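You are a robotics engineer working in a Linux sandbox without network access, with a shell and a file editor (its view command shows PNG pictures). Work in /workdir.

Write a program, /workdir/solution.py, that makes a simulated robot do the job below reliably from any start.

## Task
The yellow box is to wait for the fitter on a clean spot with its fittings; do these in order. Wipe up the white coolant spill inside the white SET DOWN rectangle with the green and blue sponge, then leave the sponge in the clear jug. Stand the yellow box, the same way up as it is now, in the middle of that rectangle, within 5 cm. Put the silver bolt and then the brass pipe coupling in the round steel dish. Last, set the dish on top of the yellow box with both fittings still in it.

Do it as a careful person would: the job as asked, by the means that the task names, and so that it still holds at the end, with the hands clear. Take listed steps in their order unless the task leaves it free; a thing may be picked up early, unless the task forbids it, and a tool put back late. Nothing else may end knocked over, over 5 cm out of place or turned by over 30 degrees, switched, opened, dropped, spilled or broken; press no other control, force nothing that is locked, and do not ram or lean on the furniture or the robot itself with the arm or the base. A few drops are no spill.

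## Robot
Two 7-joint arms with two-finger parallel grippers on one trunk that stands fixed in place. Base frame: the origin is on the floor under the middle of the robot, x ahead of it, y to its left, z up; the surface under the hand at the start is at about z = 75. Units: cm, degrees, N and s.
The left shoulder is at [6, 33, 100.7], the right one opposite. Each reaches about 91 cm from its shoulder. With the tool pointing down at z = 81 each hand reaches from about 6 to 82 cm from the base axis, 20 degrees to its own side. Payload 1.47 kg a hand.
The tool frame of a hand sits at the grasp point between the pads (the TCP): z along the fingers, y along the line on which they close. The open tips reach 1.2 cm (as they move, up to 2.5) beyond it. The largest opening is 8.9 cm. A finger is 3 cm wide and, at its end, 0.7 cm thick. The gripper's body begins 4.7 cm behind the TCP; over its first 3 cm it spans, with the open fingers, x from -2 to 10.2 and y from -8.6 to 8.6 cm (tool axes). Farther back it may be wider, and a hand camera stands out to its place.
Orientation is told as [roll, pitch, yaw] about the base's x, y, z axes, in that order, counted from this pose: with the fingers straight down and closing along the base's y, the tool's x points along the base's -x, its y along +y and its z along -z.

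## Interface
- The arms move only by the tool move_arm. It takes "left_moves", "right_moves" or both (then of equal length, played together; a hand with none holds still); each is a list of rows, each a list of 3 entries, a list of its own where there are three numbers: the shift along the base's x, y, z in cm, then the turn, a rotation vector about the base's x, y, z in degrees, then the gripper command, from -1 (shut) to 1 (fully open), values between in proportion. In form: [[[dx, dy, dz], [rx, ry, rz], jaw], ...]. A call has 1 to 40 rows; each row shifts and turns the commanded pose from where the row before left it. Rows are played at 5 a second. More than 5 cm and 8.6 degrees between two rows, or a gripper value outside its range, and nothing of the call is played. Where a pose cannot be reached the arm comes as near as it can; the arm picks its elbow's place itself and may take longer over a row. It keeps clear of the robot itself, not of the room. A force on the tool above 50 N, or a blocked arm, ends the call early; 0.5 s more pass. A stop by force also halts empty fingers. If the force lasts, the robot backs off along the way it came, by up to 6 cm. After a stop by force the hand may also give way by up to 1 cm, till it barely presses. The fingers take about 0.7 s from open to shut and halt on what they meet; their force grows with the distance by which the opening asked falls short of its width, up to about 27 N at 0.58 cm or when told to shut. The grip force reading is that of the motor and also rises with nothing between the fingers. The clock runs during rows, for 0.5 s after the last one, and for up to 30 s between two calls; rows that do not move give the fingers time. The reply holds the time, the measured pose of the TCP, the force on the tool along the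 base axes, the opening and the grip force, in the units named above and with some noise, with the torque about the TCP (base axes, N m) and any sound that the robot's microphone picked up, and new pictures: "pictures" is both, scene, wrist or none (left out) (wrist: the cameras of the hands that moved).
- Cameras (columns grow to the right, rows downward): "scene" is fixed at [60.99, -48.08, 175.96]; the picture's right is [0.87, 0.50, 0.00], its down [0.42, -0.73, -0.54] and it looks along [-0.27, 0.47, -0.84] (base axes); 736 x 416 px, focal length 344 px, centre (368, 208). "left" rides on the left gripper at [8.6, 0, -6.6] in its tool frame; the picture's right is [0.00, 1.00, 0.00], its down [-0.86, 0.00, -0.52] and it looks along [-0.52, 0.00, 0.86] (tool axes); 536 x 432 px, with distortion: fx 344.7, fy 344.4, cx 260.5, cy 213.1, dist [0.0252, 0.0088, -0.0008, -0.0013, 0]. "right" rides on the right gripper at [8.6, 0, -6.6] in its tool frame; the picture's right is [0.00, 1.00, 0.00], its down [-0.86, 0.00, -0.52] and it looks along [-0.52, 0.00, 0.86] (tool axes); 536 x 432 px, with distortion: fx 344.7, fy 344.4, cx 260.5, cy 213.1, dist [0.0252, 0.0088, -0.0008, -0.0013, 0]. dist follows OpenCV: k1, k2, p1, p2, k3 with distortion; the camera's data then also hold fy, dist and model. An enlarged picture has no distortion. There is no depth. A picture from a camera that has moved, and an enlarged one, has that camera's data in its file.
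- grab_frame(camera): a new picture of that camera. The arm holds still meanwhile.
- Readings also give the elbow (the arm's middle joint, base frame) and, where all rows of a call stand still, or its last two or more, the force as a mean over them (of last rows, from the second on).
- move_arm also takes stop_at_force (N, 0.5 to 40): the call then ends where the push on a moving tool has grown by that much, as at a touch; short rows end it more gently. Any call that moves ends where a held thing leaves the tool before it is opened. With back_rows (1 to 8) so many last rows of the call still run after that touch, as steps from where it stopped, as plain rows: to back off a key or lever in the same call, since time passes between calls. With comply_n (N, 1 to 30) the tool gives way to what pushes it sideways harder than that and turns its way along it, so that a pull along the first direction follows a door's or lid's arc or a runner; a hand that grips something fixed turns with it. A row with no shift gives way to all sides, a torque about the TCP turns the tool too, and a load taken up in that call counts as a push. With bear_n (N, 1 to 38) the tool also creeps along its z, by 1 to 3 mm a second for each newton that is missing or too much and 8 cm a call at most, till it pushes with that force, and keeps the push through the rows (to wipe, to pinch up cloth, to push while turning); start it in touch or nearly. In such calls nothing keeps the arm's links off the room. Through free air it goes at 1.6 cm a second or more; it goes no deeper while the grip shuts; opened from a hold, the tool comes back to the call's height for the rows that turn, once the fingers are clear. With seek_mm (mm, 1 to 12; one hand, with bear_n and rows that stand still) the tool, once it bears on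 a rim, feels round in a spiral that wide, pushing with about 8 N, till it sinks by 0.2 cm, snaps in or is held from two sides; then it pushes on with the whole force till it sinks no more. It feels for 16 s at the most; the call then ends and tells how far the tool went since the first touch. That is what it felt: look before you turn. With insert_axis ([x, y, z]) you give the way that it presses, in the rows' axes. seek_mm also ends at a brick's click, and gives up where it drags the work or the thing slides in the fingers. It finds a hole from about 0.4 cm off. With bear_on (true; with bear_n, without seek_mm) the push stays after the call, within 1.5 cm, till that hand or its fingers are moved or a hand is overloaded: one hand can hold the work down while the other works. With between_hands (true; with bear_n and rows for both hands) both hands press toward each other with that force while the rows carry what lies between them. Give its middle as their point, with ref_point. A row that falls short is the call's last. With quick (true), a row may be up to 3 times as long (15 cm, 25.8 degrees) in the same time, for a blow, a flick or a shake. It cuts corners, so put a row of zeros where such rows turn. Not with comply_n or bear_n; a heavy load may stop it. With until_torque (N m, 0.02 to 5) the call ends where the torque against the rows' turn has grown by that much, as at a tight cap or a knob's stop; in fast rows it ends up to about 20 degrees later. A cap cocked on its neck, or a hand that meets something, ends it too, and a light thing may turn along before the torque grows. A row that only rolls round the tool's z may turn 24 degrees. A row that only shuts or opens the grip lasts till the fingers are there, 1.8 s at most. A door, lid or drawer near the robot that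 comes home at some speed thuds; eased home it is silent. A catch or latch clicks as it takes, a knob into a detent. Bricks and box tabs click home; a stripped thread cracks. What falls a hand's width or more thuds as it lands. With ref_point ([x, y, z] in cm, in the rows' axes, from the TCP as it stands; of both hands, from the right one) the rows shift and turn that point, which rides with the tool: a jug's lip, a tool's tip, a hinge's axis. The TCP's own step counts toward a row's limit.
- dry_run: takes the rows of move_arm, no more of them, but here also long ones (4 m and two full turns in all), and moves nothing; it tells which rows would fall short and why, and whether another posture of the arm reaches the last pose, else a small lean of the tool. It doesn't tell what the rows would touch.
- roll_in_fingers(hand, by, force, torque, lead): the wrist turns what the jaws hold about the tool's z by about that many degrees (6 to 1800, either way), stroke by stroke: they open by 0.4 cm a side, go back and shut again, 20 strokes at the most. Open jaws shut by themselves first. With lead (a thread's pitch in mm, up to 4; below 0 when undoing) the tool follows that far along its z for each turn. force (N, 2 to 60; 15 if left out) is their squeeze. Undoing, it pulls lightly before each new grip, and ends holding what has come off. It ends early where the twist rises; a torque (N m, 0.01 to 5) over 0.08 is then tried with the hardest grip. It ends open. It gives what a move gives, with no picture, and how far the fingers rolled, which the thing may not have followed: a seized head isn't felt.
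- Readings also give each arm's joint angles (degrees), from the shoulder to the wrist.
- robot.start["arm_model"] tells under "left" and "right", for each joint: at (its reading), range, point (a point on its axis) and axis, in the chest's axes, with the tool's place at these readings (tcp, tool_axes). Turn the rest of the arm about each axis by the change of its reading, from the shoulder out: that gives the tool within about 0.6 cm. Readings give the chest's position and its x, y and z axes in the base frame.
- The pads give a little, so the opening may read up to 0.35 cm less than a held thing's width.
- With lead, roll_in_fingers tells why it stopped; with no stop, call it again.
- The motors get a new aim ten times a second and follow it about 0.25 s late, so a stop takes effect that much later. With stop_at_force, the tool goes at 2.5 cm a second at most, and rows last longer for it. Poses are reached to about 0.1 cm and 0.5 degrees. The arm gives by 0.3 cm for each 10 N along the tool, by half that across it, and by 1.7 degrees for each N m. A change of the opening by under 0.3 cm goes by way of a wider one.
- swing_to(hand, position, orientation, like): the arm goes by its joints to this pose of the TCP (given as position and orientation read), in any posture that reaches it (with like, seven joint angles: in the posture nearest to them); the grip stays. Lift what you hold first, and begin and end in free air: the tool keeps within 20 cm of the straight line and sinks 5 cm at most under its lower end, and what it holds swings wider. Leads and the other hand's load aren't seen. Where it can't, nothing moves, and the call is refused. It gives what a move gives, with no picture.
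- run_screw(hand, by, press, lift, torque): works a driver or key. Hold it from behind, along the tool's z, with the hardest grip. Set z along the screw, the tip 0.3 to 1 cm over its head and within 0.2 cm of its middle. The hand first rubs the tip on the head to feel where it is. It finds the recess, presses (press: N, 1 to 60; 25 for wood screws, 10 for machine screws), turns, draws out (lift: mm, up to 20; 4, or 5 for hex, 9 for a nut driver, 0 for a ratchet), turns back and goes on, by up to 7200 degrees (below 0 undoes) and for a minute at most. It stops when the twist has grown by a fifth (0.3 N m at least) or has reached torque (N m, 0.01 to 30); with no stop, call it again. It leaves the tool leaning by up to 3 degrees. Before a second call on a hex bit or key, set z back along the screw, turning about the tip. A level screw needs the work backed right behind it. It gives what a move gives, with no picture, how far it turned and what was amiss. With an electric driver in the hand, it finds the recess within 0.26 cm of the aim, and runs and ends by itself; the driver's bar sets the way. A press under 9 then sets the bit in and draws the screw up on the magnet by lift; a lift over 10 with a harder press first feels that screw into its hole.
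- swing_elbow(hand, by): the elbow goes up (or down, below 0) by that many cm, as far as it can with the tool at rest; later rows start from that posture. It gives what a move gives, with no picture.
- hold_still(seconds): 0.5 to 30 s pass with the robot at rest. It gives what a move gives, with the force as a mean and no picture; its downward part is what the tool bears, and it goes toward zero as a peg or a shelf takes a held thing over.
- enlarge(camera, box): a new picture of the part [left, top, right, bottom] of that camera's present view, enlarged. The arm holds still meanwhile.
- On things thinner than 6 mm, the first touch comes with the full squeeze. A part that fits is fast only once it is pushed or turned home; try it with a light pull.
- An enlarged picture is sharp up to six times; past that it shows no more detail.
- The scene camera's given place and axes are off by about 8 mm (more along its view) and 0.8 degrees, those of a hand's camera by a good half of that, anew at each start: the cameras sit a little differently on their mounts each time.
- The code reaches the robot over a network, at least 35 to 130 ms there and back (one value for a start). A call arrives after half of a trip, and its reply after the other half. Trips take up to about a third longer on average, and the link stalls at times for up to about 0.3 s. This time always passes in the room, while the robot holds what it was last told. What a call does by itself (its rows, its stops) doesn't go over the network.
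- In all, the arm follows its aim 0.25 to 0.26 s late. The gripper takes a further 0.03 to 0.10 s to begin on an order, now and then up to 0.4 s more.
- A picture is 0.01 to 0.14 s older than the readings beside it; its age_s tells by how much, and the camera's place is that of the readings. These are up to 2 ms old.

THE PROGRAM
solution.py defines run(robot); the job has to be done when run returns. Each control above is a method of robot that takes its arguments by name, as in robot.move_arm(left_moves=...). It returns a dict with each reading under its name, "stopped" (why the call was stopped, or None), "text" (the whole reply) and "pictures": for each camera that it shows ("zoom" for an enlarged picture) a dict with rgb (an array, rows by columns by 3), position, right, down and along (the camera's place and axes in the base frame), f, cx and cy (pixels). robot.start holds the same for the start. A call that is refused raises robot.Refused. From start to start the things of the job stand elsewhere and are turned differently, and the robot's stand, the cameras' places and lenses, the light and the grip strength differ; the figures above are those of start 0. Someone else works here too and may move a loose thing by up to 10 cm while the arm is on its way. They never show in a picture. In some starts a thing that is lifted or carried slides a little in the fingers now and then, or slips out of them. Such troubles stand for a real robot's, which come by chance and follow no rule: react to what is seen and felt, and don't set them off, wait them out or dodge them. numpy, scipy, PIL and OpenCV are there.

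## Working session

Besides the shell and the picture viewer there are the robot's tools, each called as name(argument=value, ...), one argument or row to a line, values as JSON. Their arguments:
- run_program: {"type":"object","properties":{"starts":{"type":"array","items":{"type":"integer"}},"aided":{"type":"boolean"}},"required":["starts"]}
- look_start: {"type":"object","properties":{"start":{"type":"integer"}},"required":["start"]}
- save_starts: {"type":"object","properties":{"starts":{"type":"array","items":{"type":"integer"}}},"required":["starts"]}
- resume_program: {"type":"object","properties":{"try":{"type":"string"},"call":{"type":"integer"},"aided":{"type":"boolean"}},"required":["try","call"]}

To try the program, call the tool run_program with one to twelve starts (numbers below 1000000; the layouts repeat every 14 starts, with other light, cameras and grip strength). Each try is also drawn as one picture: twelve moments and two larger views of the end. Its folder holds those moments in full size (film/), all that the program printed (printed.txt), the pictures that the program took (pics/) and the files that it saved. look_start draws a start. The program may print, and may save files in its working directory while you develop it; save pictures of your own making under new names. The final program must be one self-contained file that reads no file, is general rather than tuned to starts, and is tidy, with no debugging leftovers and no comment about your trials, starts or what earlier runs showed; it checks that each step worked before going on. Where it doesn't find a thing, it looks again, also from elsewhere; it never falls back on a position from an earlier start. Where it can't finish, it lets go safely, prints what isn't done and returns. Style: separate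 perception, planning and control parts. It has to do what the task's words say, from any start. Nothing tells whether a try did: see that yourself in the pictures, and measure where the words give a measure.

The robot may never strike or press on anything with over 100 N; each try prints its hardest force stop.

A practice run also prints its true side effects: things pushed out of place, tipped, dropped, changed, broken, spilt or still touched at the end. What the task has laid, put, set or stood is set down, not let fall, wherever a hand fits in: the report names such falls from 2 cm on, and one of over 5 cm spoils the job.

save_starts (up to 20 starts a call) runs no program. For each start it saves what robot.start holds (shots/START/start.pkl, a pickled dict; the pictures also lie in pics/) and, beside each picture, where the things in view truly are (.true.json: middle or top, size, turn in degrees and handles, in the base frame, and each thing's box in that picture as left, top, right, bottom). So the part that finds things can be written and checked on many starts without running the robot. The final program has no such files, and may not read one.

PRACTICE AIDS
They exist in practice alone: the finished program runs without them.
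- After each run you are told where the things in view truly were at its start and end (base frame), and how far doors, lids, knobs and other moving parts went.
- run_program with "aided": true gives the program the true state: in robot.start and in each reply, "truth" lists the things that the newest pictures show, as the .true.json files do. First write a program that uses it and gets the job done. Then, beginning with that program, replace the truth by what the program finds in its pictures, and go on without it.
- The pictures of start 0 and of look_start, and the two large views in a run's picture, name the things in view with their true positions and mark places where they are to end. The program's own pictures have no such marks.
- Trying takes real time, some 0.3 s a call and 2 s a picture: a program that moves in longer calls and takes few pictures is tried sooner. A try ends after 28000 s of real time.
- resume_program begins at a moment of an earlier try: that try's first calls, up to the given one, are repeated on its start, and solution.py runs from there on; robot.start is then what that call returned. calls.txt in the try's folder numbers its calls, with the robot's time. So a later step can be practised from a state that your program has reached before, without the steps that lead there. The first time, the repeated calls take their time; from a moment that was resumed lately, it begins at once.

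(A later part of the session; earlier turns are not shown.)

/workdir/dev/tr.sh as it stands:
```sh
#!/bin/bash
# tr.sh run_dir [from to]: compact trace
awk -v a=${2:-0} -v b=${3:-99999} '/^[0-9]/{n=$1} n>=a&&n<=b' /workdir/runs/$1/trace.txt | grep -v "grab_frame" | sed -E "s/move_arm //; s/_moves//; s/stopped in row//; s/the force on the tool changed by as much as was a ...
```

run_program(
  starts=[20,22,23,24,25,26,27,28,29,30],
  aided=true,
)

```text
start 20: the program ran to its end; ended at 498 s after 206 calls; force stops 0; side effects: none; picture: runs/012_start20/film.png
truly, at the start (base frame, cm): sponge middle [52.0, -6.1, 76.6]; measuring jug middle [43.0, 36.9, 82.2], turned 159.0 degrees; yellow box middle [57.0, -36.0, 85.8], turned 0.0 degrees; fixture table set-down area top [61.0, 12.0, 75.0], turned 180.0 degrees; bolt middle [42.9, -12.5, 75.9], turned -98.0 degrees; steel parts dish middle [33.1, -38.2, 77.1], turned -78.0 degrees; brass coupling middle [54.2, -15.3, 76.4], turned 16.0 degrees
truly, at the end (base frame, cm): sponge middle [44.6, 36.2, 80.1]; measuring jug middle [43.1, 36.9, 82.2], turned 159.0 degrees; yellow box middle [61.9, 11.9, 85.8], turned 0.0 degrees; bolt middle [59.2, 11.1, 98.9], turned -97.0 degrees; steel parts dish middle [62.4, 11.0, 98.7], turned -74.0 degrees; brass coupling middle [64.2, 11.1, 99.4], turned -87.0 degrees
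truly, parts that move: outer green start button slides from 0 (shut) to 4 (open) mm: -0 at the start, -0 to -0 on the way, -0 at the end; blue reset button slides from 0 (shut) to 4 (open) mm: -0 at the start, -0 to -0 on the way, -0 at the end; red emergency stop slides from 0 (shut) to 8 (open) mm: 0 at the start, 0 to 0 on the way, 0 at the end; power switch turns from 0 (shut) to 90 (open) degrees: 90 at the start, 90 to 90 on the way, 90 at the end; pressure knob turns from 0 (shut) to 240 (open) degrees: 150 at the start, 150 to 150 on the way, 150 at the end; inner green start button slides from 0 (shut) to 4 (open) mm: -0 at the start, -0 to -0 on the way, -0 at the end
[206] The job is done.

start 22: the program ran to its end; ended at 494 s after 206 calls; force stops 0; side effects: none; picture: runs/012_start22/film.png
truly, at the start (base frame, cm): sponge middle [58.5, 27.3, 76.6]; measuring jug middle [39.2, 38.5, 82.2], turned 135.0 degrees; yellow box middle [62.0, -28.7, 85.8], turned 0.0 degrees; fixture table set-down area top [66.0, 17.0, 75.0], turned 180.0 degrees; bolt middle [58.3, -10.1, 75.9], turned 57.0 degrees; steel parts dish middle [43.5, -33.2, 77.1], turned 88.0 degrees; brass coupling middle [36.8, -11.5, 76.4], turned 117.0 degrees
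truly, at the end (base frame, cm): sponge middle [40.2, 37.3, 80.1]; measuring jug middle [39.2, 38.5, 82.2], turned 135.0 degrees; yellow box middle [66.2, 17.0, 85.8], turned 1.0 degrees; bolt middle [64.0, 17.7, 98.9], turned 58.0 degrees; steel parts dish middle [67.0, 16.3, 98.7], turned 88.0 degrees; brass coupling middle [68.7, 15.8, 99.4], turned 87.0 degrees
truly, parts that move: outer green start button slides from 0 (shut) to 4 (open) mm: -0 at the start, -0 to -0 on the way, -0 at the end; blue reset button slides from 0 (shut) to 4 (open) mm: -0 at the start, -0 to -0 on the way, -0 at the end; red emergency stop slides from 0 (shut) to 8 (open) mm: 0 at the start, 0 to 0 on the way, 0 at the end
[206] The job is done.

start 23: the program ran to its end; ended at 486 s after 206 calls; force stops 0; side effects: none; picture: runs/012_start23/film.png
truly, at the start (base frame, cm): sponge middle [63.0, -0.6, 76.6]; measuring jug middle [38.3, 31.9, 82.2], turned 155.0 degrees; yellow box middle [62.0, -32.2, 85.8], turned 0.0 degrees; fixture table set-down area top [66.0, 17.0, 75.0], turned 180.0 degrees; bolt middle [49.4, -24.3, 75.9], turned 12.0 degrees; steel parts dish middle [37.3, -40.0, 77.1], turned -1.0 degrees; brass coupling middle [52.2, -0.7, 76.4], turned 113.0 degrees
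truly, at the end (base frame, cm): sponge middle [39.7, 31.2, 80.1]; measuring jug middle [38.3, 31.9, 82.2], turned 155.0 degrees; yellow box middle [66.0, 17.0, 85.8], turned 1.0 degrees; bolt middle [69.2, 18.5, 98.9], turned -50.0 degrees; steel parts dish middle [66.7, 16.1, 98.7], turned -63.0 degrees; brass coupling middle [65.1, 17.2, 99.4], turned 52.0 degrees
truly, parts that move: outer green start button slides from 0 (shut) to 4 (open) mm: -0 at the start, -0 to -0 on the way, -0 at the end; blue reset button slides from 0 (shut) to 4 (open) mm: -0 at the start, -0 to -0 on the way, -0 at the end; red emergency stop slides from 0 (shut) to 8 (open) mm: 0 at the start, 0 to 0 on the way, 0 at the end; power switch turns from 0 (shut) to 90 (open) degrees: 90 at the start, 90 to 90 on the way, 90 at the end
[206] The job is done.

start 24: the program ran to its end; ended at 535 s after 228 calls; force stops 0; side effects: none; picture: runs/012_start24/film.png
truly, at the start (base frame, cm): sponge middle [57.9, -4.5, 76.6]; measuring jug middle [29.8, 25.0, 82.2], turned 57.0 degrees; yellow box middle [52.0, -23.2, 85.8], turned 0.0 degrees; fixture table set-down area top [56.0, 22.0, 75.0], turned 180.0 degrees; bolt middle [48.2, 1.6, 75.9], turned 147.0 degrees; steel parts dish middle [29.4, -9.7, 77.1], turned -141.0 degrees; brass coupling middle [35.9, 8.9, 76.4], turned -39.0 degrees
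truly, at the end (base frame, cm): sponge middle [29.6, 23.5, 80.1]; measuring jug middle [30.0, 24.9, 82.2], turned 57.0 degrees; yellow box middle [56.0, 22.0, 85.8], turned 9.0 degrees; bolt middle [56.2, 18.5, 98.9], turned 179.0 degrees; steel parts dish middle [56.5, 21.7, 98.7], turned -102.0 degrees; brass coupling middle [56.6, 23.4, 99.4], turned -1.0 degrees
truly, parts that move: outer green start button slides from 0 (shut) to 4 (open) mm: -0 at the start, -0 to -0 on the way, -0 at the end; blue reset button slides from 0 (shut) to 4 (open) mm: -0 at the start, -0 to -0 on the way, -0 at the end; red emergency stop slides from 0 (shut) to 8 (open) mm: 0 at the start, 0 to 0 on the way, 0 at the end
[228] The job is done.

start 25: the program ran to its end; ended at 435 s after 181 calls; force stops 0; side effects: none; picture: runs/012_start25/film.png
truly, at the start (base frame, cm): sponge middle [61.3, 1.9, 76.6]; measuring jug middle [32.4, 25.4, 82.2], turned 28.0 degrees; yellow box middle [62.7, -20.5, 85.8], turned 0.0 degrees; fixture table set-down area top [61.0, 17.0, 75.0], turned 180.0 degrees; bolt middle [39.5, -9.4, 75.9], turned 60.0 degrees; steel parts dish middle [37.7, -38.4, 77.1], turned -144.0 degrees; brass coupling middle [44.3, 7.5, 76.4], turned -34.0 degrees
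truly, at the end (base frame, cm): sponge middle [30.8, 24.8, 80.1]; measuring jug middle [32.2, 25.4, 82.2], turned 28.0 degrees; yellow box middle [60.9, 17.0, 85.8], turned 0.0 degrees; bolt middle [58.5, 17.9, 98.9], turned 60.0 degrees; steel parts dish middle [61.4, 16.5, 98.7], turned -144.0 degrees; brass coupling middle [63.2, 16.3, 99.4], turned -94.0 degrees
truly, parts that move: outer green start button slides from 0 (shut) to 4 (open) mm: -0 at the start, -0 to -0 on the way, -0 at the end; blue reset button slides from 0 (shut) to 4 (open) mm: -0 at the start, -0 to -0 on the way, -0 at the end; red emergency stop slides from 0 (shut) to 8 (open) mm: 0 at the start, 0 to 0 on the way, 0 at the end; power switch turns from 0 (shut) to 90 (open) degrees: 90 at the start, 90 to 90 on the way, 90 at the end
[181] The job is done.

start 26: the program ran to its end; ended at 492 s after 203 calls; force stops 0; side effects: none; picture: runs/012_start26/film.png
truly, at the start (base frame, cm): sponge middle [53.5, -13.1, 76.6]; measuring jug middle [37.4, 33.6, 82.2], turned -4.0 degrees; yellow box middle [62.0, -32.1, 85.8], turned 0.0 degrees; fixture table set-down area top [66.0, 17.0, 75.0], turned 180.0 degrees; bolt middle [45.5, -23.9, 75.9], turned -32.0 degrees; steel parts dish middle [35.9, -39.1, 77.1], turned 7.0 degrees; brass coupling middle [40.3, -9.6, 76.4], turned 111.0 degrees
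truly, at the end (base frame, cm): sponge middle [36.0, 33.6, 80.1]; measuring jug middle [37.4, 33.6, 82.2], turned -4.0 degrees; yellow box middle [66.0, 16.9, 85.8], turned 1.0 degrees; bolt middle [67.3, 21.0, 98.9], turned 167.0 degrees; steel parts dish middle [66.5, 16.0, 98.7], turned -151.0 degrees; brass coupling middle [69.2, 16.7, 99.4], turned -114.0 degrees
truly, parts that move: outer green start button slides from 0 (shut) to 4 (open) mm: -0 at the start, -0 to -0 on the way, -0 at the end; blue reset button slides from 0 (shut) to 4 (open) mm: -0 at the start, -0 to -0 on the way, -0 at the end; red emergency stop slides from 0 (shut) to 8 (open) mm: 0 at the start, 0 to 0 on the way, 0 at the end; power switch turns from 0 (shut) to 90 (open) degrees: 90 at the start, 90 to 90 on the way, 90 at the end
[203] The job is done.

start 27: the program ran to its end; ended at 444 s after 181 calls; force stops 0; side effects: none; picture: runs/012_start27/film.png
truly, at the start (base frame, cm): sponge middle [57.4, -11.2, 76.6]; measuring jug middle [33.1, 38.4, 82.2], turned -157.0 degrees; yellow box middle [57.0, -30.6, 85.8], turned 0.0 degrees; fixture table set-down area top [61.0, 17.0, 75.0], turned 180.0 degrees; bolt middle [31.3, -13.4, 75.9], turned 61.0 degrees; steel parts dish middle [33.2, -40.9, 77.1], turned -174.0 degrees; brass coupling middle [28.1, 17.3, 76.4], turned 85.0 degrees
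truly, at the end (base frame, cm): sponge middle [34.2, 38.9, 80.1]; measuring jug middle [33.1, 38.4, 82.2], turned -156.0 degrees; yellow box middle [61.1, 16.9, 85.8], turned 1.0 degrees; bolt middle [58.8, 17.8, 98.9], turned 58.0 degrees; steel parts dish middle [61.8, 16.1, 98.7], turned -175.0 degrees; brass coupling middle [63.3, 15.2, 99.4], turned 67.0 degrees
truly, parts that move: outer green start button slides from 0 (shut) to 4 (open) mm: -0 at the start, -0 to -0 on the way, -0 at the end; blue reset button slides from 0 (shut) to 4 (open) mm: -0 at the start, -0 to -0 on the way, -0 at the end; red emergency stop slides from 0 (shut) to 8 (open) mm: 0 at the start, 0 to 0 on the way, 0 at the end; power switch turns from 0 (shut) to 90 (open) degrees: 90 at the start, 90 to 90 on the way, 90 at the end
[181] The job is done.

start 28: the program ran to its end; ended at 481 s after 206 calls; force stops 0; side effects: none; picture: runs/012_start28/film.png
truly, at the start (base frame, cm): sponge middle [48.2, 9.2, 76.6]; measuring jug middle [44.0, 39.7, 82.2], turned 76.0 degrees; yellow box middle [57.0, -31.4, 85.8], turned 0.0 degrees; fixture table set-down area top [61.0, 12.0, 75.0], turned 180.0 degrees; bolt middle [35.6, 12.3, 75.9], turned -127.0 degrees; steel parts dish middle [32.4, -25.1, 77.1], turned 119.0 degrees; brass coupling middle [51.2, -6.2, 76.4], turned -65.0 degrees
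truly, at the end (base frame, cm): sponge middle [43.7, 38.3, 80.1]; measuring jug middle [44.0, 39.7, 82.2], turned 76.0 degrees; yellow box middle [61.1, 12.3, 85.8], turned 0.0 degrees; bolt middle [60.5, 8.9, 98.9], turned -26.0 degrees; steel parts dish middle [61.6, 12.1, 98.7], turned -141.0 degrees; brass coupling middle [62.3, 13.8, 99.4], turned -12.0 degrees
truly, parts that move: outer green start button slides from 0 (shut) to 4 (open) mm: -0 at the start, -0 to -0 on the way, -0 at the end; blue reset button slides from 0 (shut) to 4 (open) mm: -0 at the start, -0 to -0 on the way, -0 at the end; red emergency stop slides from 0 (shut) to 8 (open) mm: 0 at the start, 0 to 0 on the way, 0 at the end; power switch turns from 0 (shut) to 90 (open) degrees: 90 at the start, 90 to 90 on the way, 90 at the end
[206] The job is done.

start 29: the program ran to its end; ended at 718 s after 322 calls; force stops 0; side effects: yellow box tipped; yellow box was dropped, not set down; yellow box was let fall 6 cm into its place; picture: runs/012_start29/film.png
truly, at the start (base frame, cm): sponge middle [69.2, -11.1, 76.6]; measuring jug middle [36.9, 11.7, 82.2], turned -91.0 degrees; yellow box middle [62.0, -36.8, 85.8], turned 0.0 degrees; fixture table set-down area top [66.0, 12.0, 75.0], turned -180.0 degrees; bolt middle [42.9, -18.5, 75.9], turned -61.0 degrees; steel parts dish middle [37.8, -36.7, 77.1], turned 120.0 degrees; brass coupling middle [52.5, -17.3, 76.4], turned -149.0 degrees
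truly, at the end (base frame, cm): sponge middle [35.2, 12.6, 80.1]; measuring jug middle [35.1, 11.1, 82.2], turned -85.0 degrees; yellow box middle [53.6, 17.9, 82.8], turned 62.0 degrees; fixture table set-down area top [66.0, 12.0, 75.0], turned -180.0 degrees; bolt middle [42.9, -18.5, 75.9], turned -61.0 degrees; steel parts dish middle [37.8, -36.7, 77.1], turned 120.0 degrees; brass coupling middle [47.5, -8.6, 76.4], turned -149.0 degrees
truly, parts that move: outer green start button slides from 0 (shut) to 4 (open) mm: -0 at the start, -0 to -0 on the way, -0 at the end; blue reset button slides from 0 (shut) to 4 (open) mm: -0 at the start, -0 to -0 on the way, -0 at the end; red emergency stop slides from 0 (shut) to 8 (open) mm: 0 at the start, 0 to 0 on the way, 0 at the end; power switch turns from 0 (shut) to 90 (open) degrees: 90 at the start, 90 to 90 on the way, 90 at the end
[111] Setback: the box isn't in the hand.
[140] Setback: the box isn't to be seen.
[166] Setback: the box isn't to be seen.
[192] Setback: the box isn't to be seen.
[218] Setback: the box isn't to be seen.
[244] Setback: the box isn't to be seen.
[270] Setback: the box isn't to be seen.
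[296] Setback: the box isn't to be seen.
[322] Not done: the box is not in the middle of the rectangle; the bolt is not in the dish; the coupling is not in the dish; the dish is not on the box.

start 30: the program ran to its end; ended at 474 s after 204 calls; force stops 0; side effects: none; picture: runs/012_start30/film.png
truly, at the start (base frame, cm): sponge middle [52.2, 27.3, 76.6]; measuring jug middle [37.2, 16.8, 82.2], turned 88.0 degrees; yellow box middle [62.0, -25.7, 85.8], turned 0.0 degrees; fixture table set-down area top [66.0, 22.0, 75.0], turned 180.0 degrees; bolt middle [38.6, -7.7, 75.9], turned 178.0 degrees; steel parts dish middle [40.4, -29.3, 77.1], turned 54.0 degrees; brass coupling middle [48.5, -7.9, 76.4], turned 98.0 degrees
truly, at the end (base frame, cm): sponge middle [37.3, 15.5, 80.1]; measuring jug middle [37.3, 16.8, 82.2], turned 88.0 degrees; yellow box middle [66.1, 22.1, 85.8], turned -7.0 degrees; bolt middle [69.7, 22.3, 98.9], turned 93.0 degrees; steel parts dish middle [66.7, 21.3, 98.7], turned -27.0 degrees; brass coupling middle [64.9, 22.1, 99.4], turned 63.0 degrees
truly, parts that move: outer green start button slides from 0 (shut) to 4 (open) mm: -0 at the start, -0 to -0 on the way, -0 at the end; blue reset button slides from 0 (shut) to 4 (open) mm: -0 at the start, -0 to -0 on the way, -0 at the end; red emergency stop slides from 0 (shut) to 8 (open) mm: 0 at the start, 0 to 0 on the way, 0 at the end; power switch turns from 0 (shut) to 90 (open) degrees: 90 at the start, 90 to 90 on the way, 90 at the end
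[111] Setback: the bolt isn't in the hand.
[204] The job is done.
```

```bash
cd /workdir && ls && ls runs | tail -20 && W=230 dev/tr.sh 012_start29 90 120
```

```text
__pycache__
dev
pics
runs
shots
solution.py
src
start0
v
010_start5
010_start7
011_start14
011_start15
011_start16
011_start17
011_start18
011_start19
011_start20
011_start21
012_start20
012_start22
012_start23
012_start24
012_start25
012_start26
012_start27
012_start28
012_start29
012_start30
90 t220.7 swing_to  l p[58.14,22.0,111.03] o[0.1,19.8,179.9] F[-0.2,-0.9,0.0] gap8.87 g0.0 q[10,-5,3,105,-5,60,15]
92 t223.2 swing_to  l p[29.98,36.99,124.69] o[-0.1,0.2,120.2] F[0.0,-0.7,-0.4] gap8.87 g0.1 q[-10,-33,0,98,0,114,-70]
93 t226.3 swing_to  r p[46.11,-34.0,118.95] o[0.0,17.9,-30.2] F[0.0,0.0,-0.3] gap8.87 g0.1 q[-6,5,0,72,8,119,-153]
95 t230.8 swing_to  r p[50.11,-14.01,113.05] o[0.0,19.8,179.9] F[0.1,-0.6,0.0] gap8.87 g0.1 q[27,-13,0,110,-10,66,30]
97 t233.6 swing_to  r p[29.99,-37.06,124.65] o[0.1,0.2,-119.9] F[0.9,0.3,0.2] gap8.87 g0.2 q[-10,-33,0,98,0,114,-70]
   # box [(0.96, [62.0, -36.8]), (0.0, None)]
   # sponge [(0.69, [37.2, 13.1]), (0.0, None)]
   # dish [(0.59, [37.8, -36.6]), (0.16, [61.0, -42.4])]
   # jug [(0.3, [37.0, 13.2]), (0.0, None)]
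   # in jug 1.0
   # coupling [(0.86, [47.6, -8.6]), (0.0, [29.8, -44.7])]
   # bolt [(0.7, [42.9, -18.2]), (0.21, [37.6, -41.0])]
   # undone ['box', 'bolt', 'coupling', 'dish']
   # errand box box  right [ 59.6 -36.   96.5] [  12.    0.  -10.  150. -166.   61.  -97.]
99 t241.4 swing_to  r p[50.68,-34.32,111.99] o[-90.0,0.0,79.5] F[-0.6,-0.4,-1.0] gap8.87 g0.1 q[6,-39,-5,155,-153,29,-117]
100 t248.1 {'right': 4, F: 8.0} r p[50.58,-34.45,96.49] o[-89.9,-0.1,79.5] F[-0.5,0.4,-0.6] gap8.87 g0.1 q[10,-16,-4,167,-162,63,-100]
   # spread 0 0
102 t250.4 {'right': 5} r p[50.59,-34.46,96.53] o[-89.9,-0.1,79.4] F[0.3,0.1,-0.3] gap2.96 g0.1 q[10,-16,-4,167,-162,63,-100]
103 t255.8 {'right': 24, F: 5.0} r p[59.54,-36.01,96.48] o[-89.9,-0.1,79.4] F[-2.0,-0.8,0.9] gap2.96 g0.0 q[8,0,-6,150,-166,61,-97]
104 t257.6 {'right': 4} r p[59.53,-36.01,96.5] o[-90.0,0.0,79.4] F[-0.7,1.5,1.3] gap0.19 g18.3 q[8,0,-6,150,-166,61,-97]
105 t258.6 {'right': 2} r p[59.54,-35.95,97.69] o[-88.9,0.0,79.5] F[-0.9,0.0,-10.8] gap0.19 g18.1 q[7,-2,-6,149,-166,57,-98]
      TRUTH yellow box [62.0, -36.8, 85.8] -> [61.7, -36.7, 86.9] yaw 0.0 tilt 2
106 t259.9 hold_still {'seconds': 0.8} l p[30.05,37.01,124.71] o[0.0,0.1,120.2] F[-0.3,0.7,0.4] gap8.87 g0.1 q[-10,-32,0,98,0,114,-70] r p[59.52,-35.92,97.55] o[-88.8,0.1,79.5] F[-0.8,-0.3,-11.9] T[0.14,0.51,0.0] gap0.19 g17.8 q[7
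107 t264.8 {'right': 20} r p[63.79,13.13,97.92] o[-90.3,-0.2,72.4] F[-0.9,-0.4,-6.6] gap0.68 g3.2 q[45,50,18,78,-110,85,-144]
      TRUTH yellow box [61.6, -36.6, 86.8] -> [66.2, 12.0, 86.9] yaw -5.0 tilt 7
108 t266.1 {'right': 3} r p[63.71,13.33,97.97] o[-90.2,0.1,72.1] F[-2.2,1.5,-0.7] gap2.99 g0.1 q[45,50,18,77,-110,85,-145]
      TRUTH yellow box [66.2, 12.0, 86.9] -> [65.3, 12.2, 86.1] yaw -4.0 tilt 2
109 t268.3 {'right': 8} r p[55.09,16.07,112.05] o[-90.0,0.2,72.0] F[-0.6,-0.6,-0.7] gap2.99 g0.0 q[50,36,22,80,-103,92,-157]
      TRUTH sponge [37.1, 13.2, 80.1] -> [34.7, 11.3, 80.3] yaw None tilt None
      TRUTH measuring jug [36.9, 11.7, 82.2] -> [35.1, 11.1, 82.2] yaw -85.0 tilt 0
      TRUTH yellow box [65.3, 12.2, 86.1] -> [53.6, 17.9, 82.8] yaw 62.0 tilt 90
110 t270.3 {'right': 5} r p[55.03,16.07,112.11] o[-90.1,-0.1,72.0] F[0.2,-0.6,0.5] gap8.87 g0.0 q[50,36,22,80,-103,92,-157]
      TRUTH sponge [34.7, 11.3, 80.3] -> [35.2, 12.6, 80.1] yaw None tilt None
111 t273.2 swing_to  r p[29.97,-37.02,124.65] o[0.0,0.0,-120.0] F[-0.1,0.0,-0.4] gap8.87 g0.2 q[-10,-33,0,98,0,114,-70]
   # PRINT Setback: the box isn't in the hand.
112 t275.1 swing_to  l p[46.14,17.96,118.98] o[0.1,18.0,35.1] F[0.1,-0.6,-0.1] gap8.87 g0.0 q[9,6,3,72,14,114,-128]
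114 t278.8 swing_to  l p[58.09,22.01,111.03] o[0.0,19.9,-180.0] F[1.3,0.5,0.5] gap8.87 g0.1 q[10,-5,3,105,-5,60,15]
116 t281.3 swing_to  l p[30.0,37.02,124.7] o[0.0,0.1,120.1] F[0.3,-0.2,-0.3] gap8.87 g0.1 q[-10,-32,0,98,0,114,-70]
117 t283.7 swing_to  r p[46.12,-33.98,118.94] o[-0.2,17.9,-30.1] F[0.7,-0.4,0.5] gap8.87 g0.1 q[-6,5,-1,72,8,119,-154]
119 t288.1 swing_to  r p[50.07,-14.07,112.97] o[-0.2,20.0,-180.0] F[0.2,0.7,0.4] gap8.87 g0.1 q[24,-14,3,111,-9,65,29]
```

```bash
cd /workdir && wc -l src/*.py && cat src/00_head.py src/50_control.py src/52_worker.py
```

```text
   62 src/00_head.py
  172 src/10_geometry.py
  124 src/20_views.py
   96 src/21_area.py
  150 src/22_things.py
  154 src/23_scene.py
  205 src/30_paths.py
  194 src/40_errands.py
  226 src/41_task.py
  104 src/50_control.py
  101 src/51_lookout.py
  143 src/52_worker.py
  102 src/60_job.py
 1833 total
"""Clean the SET DOWN area, stand the yellow box on it and put the dish with its fittings on top.

The parts are, in order: the things' dimensions, geometry, perception, planning, control and the job.
Lengths are in cm, forces in N and angles in degrees, in the robot's base frame unless told otherwise.
"""
import itertools
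from dataclasses import dataclass, replace
from functools import cached_property

import cv2
import numpy as np
from scipy import ndimage, optimize
from scipy.spatial.transform import Rotation

# ======================================================================================================
# Dimensions
# ======================================================================================================

BENCH_Z = 75.0
AREA_SIZE = (21.6, 42.0)                    # outside of the SET DOWN tape
TAPE_WIDTH = 0.8
LABEL = ((-9.1, -7.2), (-5.9, 7.2))         # corners of the lettered label, from the middle of the area

# Length, width and height. The box is open at its own -x; the jug's handle is at its own +x.
SIZE = {"sponge": (9.6, 6.6, 3.2), "box": (15.6, 25.0, 21.6), "jug": (12.0, 12.0, 14.5), "dish": (15.0, 15.0, 4.2),
        "bolt": (5.8, 1.2, 1.4), "coupling": (5.2, 2.9, 2.7)}
FITTINGS = ("bolt", "coupling")
RINGS = {"jug": ((4.15, 0.0), (4.95, 0.0), (5.9, 14.5)), "dish": ((6.3, 1.2), (7.5, 4.0))}     # radius and height
JUG_HANDLE = ((5.5, -1.2, 3.0), (10.3, 1.2, 13.2))
JUG_SPOUT = ((-7.2, -1.5, 11.0), (-5.0, 1.5, 14.5))
JUG_EDGES = (((6.3, -1.2), (9.5, -1.2), 13.0), ((6.3, 1.2), (9.5, 1.2), 13.0), ((9.8, -0.9), (9.8, 0.9), 12.6),
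             ((-7.0, -0.8), (-4.6, -3.8), 14.5), ((-7.0, 0.8), (-4.6, 3.8), 14.5))      # two ends and the height
DISH_WALL_SLOPE = 20.0
DISH_FLOOR = 1.4                            # its height above the foot
BOX_LIP_X = -6.3                            # free edge of the top sheet
BOX_MASS_X = 2.2                            # centre of mass

# The bench and its fixed equipment, as (low corner, high corner) from the middle of the SET DOWN area.
WORKTOP = ((-35.5, -75.0), (10.6, 35.0))
EQUIPMENT = {
    "fixtures": ((12.3, -60.0, 0.0), (45.0, 24.0, 11.0)),
    "control box": ((-5.0, 24.5, 0.0), (35.0, 38.0, 10.5)),
    "left fence": ((-42.0, 43.0, -75.0), (60.0, 80.0, 150.0)),
    "right fence": ((-42.0, -120.0, -75.0), (60.0, -82.0, 150.0)),
    "machine": ((30.0, -110.0, 0.0), (90.0, 80.0, 150.0)),
}

HANDS = ("left", "right")
FULL_GAP = 8.88


def DEBUG(*words):
    pass


class Setback(Exception):
    """A step didn't work out; it is worth looking again and repeating it."""


class GiveUp(Exception):
    """A step can't be done."""



# ======================================================================================================
# Control: one arm
# ======================================================================================================

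STILL = ([0.0, 0.0, 0.0], [0.0, 0.0, 0.0])
MOST_ROWS = 40


class Arm:
    """One arm with its hand. The newest readings are shared by both arms."""

    def __init__(self, robot, readings, hand):
        self.robot, self.readings, self.hand = robot, readings, hand
        chest = Pose(np.array(readings["chest position"], float), np.array(readings["chest axes"], float).T)
        self.model = ArmModel(robot.start["arm_model"][hand], chest)
        self.aim = self.pose
        self.asked_gap = FULL_GAP
        self.trail = []

    def read(self, name):
        return np.array(self.readings[f"{self.hand}_{name}"], float)

    @property
    def pose(self):
        turned = Rotation.from_euler("xyz", self.read("orientation"), degrees=True).as_matrix()
        return Pose(self.read("position"), turned @ FINGERS_DOWN)

    @property
    def gap(self):
        return float(self.read("finger_gap"))

    @property
    def course(self):
        """An empty course that starts where the arm is."""
        return Course(self.model, self.aim, self.read("joint angles"))

    @property
    def balls(self):
        hand = place_balls(self.pose, hand_balls(self.gap))
        return np.vstack([self.model.balls(self.read("joint angles"), np.empty((0, 4))), hand])

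    def note(self, reply):
        self.readings.update({name: value for name, value in reply.items() if name != "pictures"})
        return reply["stopped"]

    def play(self, poses, rest_rows=0, **options):
        """Goes through the poses, and keeps them as its trail; tells why it stopped early, or None."""
        jaw = float(np.clip(2 * self.asked_gap / FULL_GAP - 1, -1.0, 1.0))
        for first in range(0, max(len(poses), rest_rows), MOST_ROWS):
            part = list(poses[first:first + MOST_ROWS])
            rows = [[(b.p - a.p).tolist(), Rotation.from_matrix(b.R @ a.R.T).as_rotvec(degrees=True).tolist(), jaw]
                    for a, b in zip([self.aim, *part], part)] or [[*STILL, jaw]] * rest_rows
            stopped = self.note(self.robot.move_arm(**{f"{self.hand}_moves": rows}, **options))
            goal = [self.aim, *part][-1]
            if not stopped and np.linalg.norm(self.pose.p - goal.p) > 1.5:
                stopped = "it fell short"
            if stopped:
                self.aim = self.pose
                self.trail += part[:np.argmin([np.linalg.norm(pose.p - self.aim.p) for pose in part or [goal]])]
                return stopped
            self.aim = goal
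            self.trail += part
        return None

    def go(self, poses, **options):
        stopped = self.play(poses, **options)
        if stopped:
            raise Setback(f"the {self.hand} arm stopped: {stopped}")

    def feel(self, goal, force):
        """Creeps to the goal, most slowly at the end, till something is touched; tells how far is left."""
        distance = np.linalg.norm(goal.p - self.aim.p)
        near = goal.shifted((self.aim.p - goal.p) * min(2.0 / distance, 1.0))
        self.play(leg(self.aim, near, 0.5) + leg(near, goal, 0.2), stop_at_force=force)
        return float(np.linalg.norm(goal.p - self.aim.p))

    def set_gap(self, gap):
        rows = 3 + int(abs(gap - self.gap) / 2.5)
        self.asked_gap = gap
        self.play([], rest_rows=rows)

    def weigh(self):
        self.note(self.robot.hold_still(seconds=0.8))
        return -float(self.read("force")[2])

    def swing(self, goals):
        """Goes by its joints to the pose and the posture of each of the courses in turn."""
        for goal in goals:
            angles = Rotation.from_matrix(goal.pose.R @ FINGERS_DOWN.T).as_euler("xyz", degrees=True)
            try:
                stopped = self.note(self.robot.swing_to(hand=self.hand, position=goal.pose.p.tolist(),
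                                                        orientation=angles.tolist(), like=goal.joints.tolist()))
            except self.robot.Refused as refusal:
                raise Setback(f"the {self.hand} arm can't swing: {refusal}") from None
            self.aim = self.pose if stopped else goal.pose
            if stopped:
                raise Setback(f"the {self.hand} arm stopped: {stopped}")

    def park(self, bodies):
        rest = self.model.rest
        if np.linalg.norm(self.pose.p - rest.pose.p) > 1.5:
            self.swing(self.course.swings_to(rest, bodies) or [rest])


# ======================================================================================================
# Control: carrying out an errand
# ======================================================================================================

# What the hand reads with the thing in it: least and most opening, least grip force, least weight.
HELD = {"sponge": (1.0, 8.0, 2.0, None), "box": (0.05, 1.5, 8.0, 5.0), "dish": (0.05, 1.5, 8.0, 1.0),
        "bolt": (0.4, 6.2, 8.0, None), "coupling": (2.0, 5.6, 8.0, None)}


class Worker:
    """Takes a thing and puts it down as planned, checking each stage. The hand always ends empty and at rest."""

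    def __init__(self, lookout, errand, reach):
        self.lookout, self.errand, self.reach = lookout, errand, reach
        self.arm, self.planner = lookout.arms[reach.hand], Planner(lookout.models, reach.hand, lookout.scene)
        self.thing, self.grasp = lookout.scene[errand.name], reach.grasp
        self.grip = self.grasp.pose.inverse() @ self.thing.pose
        self.stop = None        # the grasp or place that the hand is in

    def run(self):
        try:
            self.approach()
            if self.errand.drags:
                self.drag()
            else:
                self.carry()
        finally:
            self.withdraw()

    def approach(self):
        """Goes to the outside of the grasp, looks whether the thing is still there, and feels its way in."""
        arm = self.arm
        arm.swing(self.reach.swings)
        arm.go(self.reach.way_down.poses, stop_at_force=8.0)
        self.stop = replace(self.grasp, opening=FULL_GAP)
        seen = self.lookout.confirm(self.thing.name, arm)
        self.stop = self.grasp = self.grasp.moved(seen.pose @ self.thing.pose.inverse())
        arm.set_gap(self.grasp.opening)
        arm.go(leg(arm.aim, self.grasp.outside))
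        if arm.feel(self.grasp.pose, 5.0) > 0.6:
            raise Setback(f"the fingers met something on the way to the {self.thing.name}")

    def drag(self):
        arm, self.stop = self.arm, None
        if arm.feel(self.grasp.pose.raised(-2.5), 6.0) < 0.05:
            raise Setback(f"the fingers didn't find the top of the {self.thing.name}")
        self.grip = arm.aim.inverse() @ self.grasp.pose @ self.grip
        arm.go(self.delivery().across.poses)

    def carry(self):
        arm = self.arm
        arm.set_gap(self.grasp.squeeze)
        arm.trail = []
        try:
            arm.go(leg(arm.aim, self.grasp.pose.raised(self.grasp.lift), 1.0))
            self.stop = None
            self.check_hold()
            if self.errand.strokes:
                self.wipe()
            self.set_down(self.bring())
        except Setback:
            if self.holds():
                self.put_back()
            raise

    def holds(self):
        least, most, force, weight = HELD[self.thing.name]
        pinched = least <= self.arm.gap <= most and self.arm.read("grasp_force") > force
        return pinched and (weight is None or self.arm.weigh() > weight)

    def check_hold(self):
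        if not self.holds():
            raise Setback(f"the {self.thing.name} isn't in the hand")

    def wipe(self):
        arm = self.arm
        strokes = self.planner.strokes(self.errand, arm.course, self.grip, arm.gap)
        if strokes is None:
            raise Setback("there is no room to wipe")
        above, wiped, _ = strokes
        arm.go(above.poses)
        if not 0.05 < arm.feel(wiped.poses[0].raised(-1.5), 5.0) < 3.0:
            raise Setback("the sponge didn't come down on the bench")
        arm.go(polyline([arm.aim, *(corner.at_height(arm.aim.p[2] - 0.1) for corner in wiped.poses[1:])], 1.5))
        arm.go(leg(arm.aim, arm.aim.raised(3.0)))
        self.check_hold()

    def delivery(self):
        delivery = self.planner.delivery(self.errand, self.arm.course, self.grip, self.arm.gap)
        if delivery is None:
            raise Setback(f"there is no way on with the {self.thing.name}")
        return delivery

    def bring(self):
        """Carries the thing to just above its place, and looks whether its holder is still there; gives the place."""
        arm, holder, delivery = self.arm, self.errand.holder, self.delivery()
        arm.go(delivery.across.poses)
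        self.check_hold()
        if not holder:
            return delivery.place
        load = [body.hull(0.8) for body in replace(self.thing, pose=arm.pose @ self.grip).bodies]
        seen = self.lookout.confirm(holder, arm, load)
        place = delivery.place.moved(Pose.upright(seen.pose.p - self.planner.scene[holder].pose.p))
        arm.go(leg(arm.aim, place.pose.raised(place.lift)))
        return place

    def set_down(self, place):
        """Lowers the thing till it rests, and lets go."""
        beyond = 1.2 if place.press else 0.0
        left = self.arm.feel(place.pose.raised(-beyond), place.press or 3.0)
        if left > beyond + 2.0 or (place.press and left < 0.05):
            raise Setback(f"the {self.thing.name} didn't come to rest where it should")
        self.let_go(place)
        if self.thing.name != "sponge":
            self.lookout.expect(replace(self.thing, stowed=self.errand.holder is not None))

    def let_go(self, place):
        self.arm.set_gap(place.opening)
        self.stop = place.moved(Pose.upright(self.arm.aim.p - place.pose.p))
        self.thing = replace(self.thing, pose=self.arm.aim @ self.grip)

    def put_back(self):
        """Takes the thing back the way it came."""
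        arm, lifted = self.arm, self.grasp.pose.p[2] + self.grasp.lift - 0.01
        way = list(itertools.dropwhile(lambda pose: pose.p[2] < lifted, arm.trail))
        arm.play(polyline([arm.aim, *way[::-1]]))
        arm.feel(arm.aim.at_height(self.grasp.pose.p[2] - 1.2), self.grasp.press)
        self.let_go(self.grasp.moved(arm.aim @ self.grasp.pose.inverse()))

    def withdraw(self):
        arm, name = self.arm, self.thing.name
        stop = self.stop or Stop(arm.aim, self.grasp.opening if arm.gap > 0.05 else 0.0, arm.aim.backed(9.0))
        if arm.asked_gap < stop.opening:
            arm.set_gap(stop.opening)
        afterwards = self.planner.around(name) + self.thing.bodies
        if arm.aim.p[2] < SWING_Z - 1.0:
            out = self.planner.way_out(arm.course, stop, self.planner.around(name, self.errand.holder), afterwards)
            arm.play(out.poses if out else polyline([arm.aim, stop.outside, high_poses(arm.model, stop.outside)[0]]))
        if arm.asked_gap < FULL_GAP:
            arm.set_gap(FULL_GAP)
        arm.park(afterwards)
```

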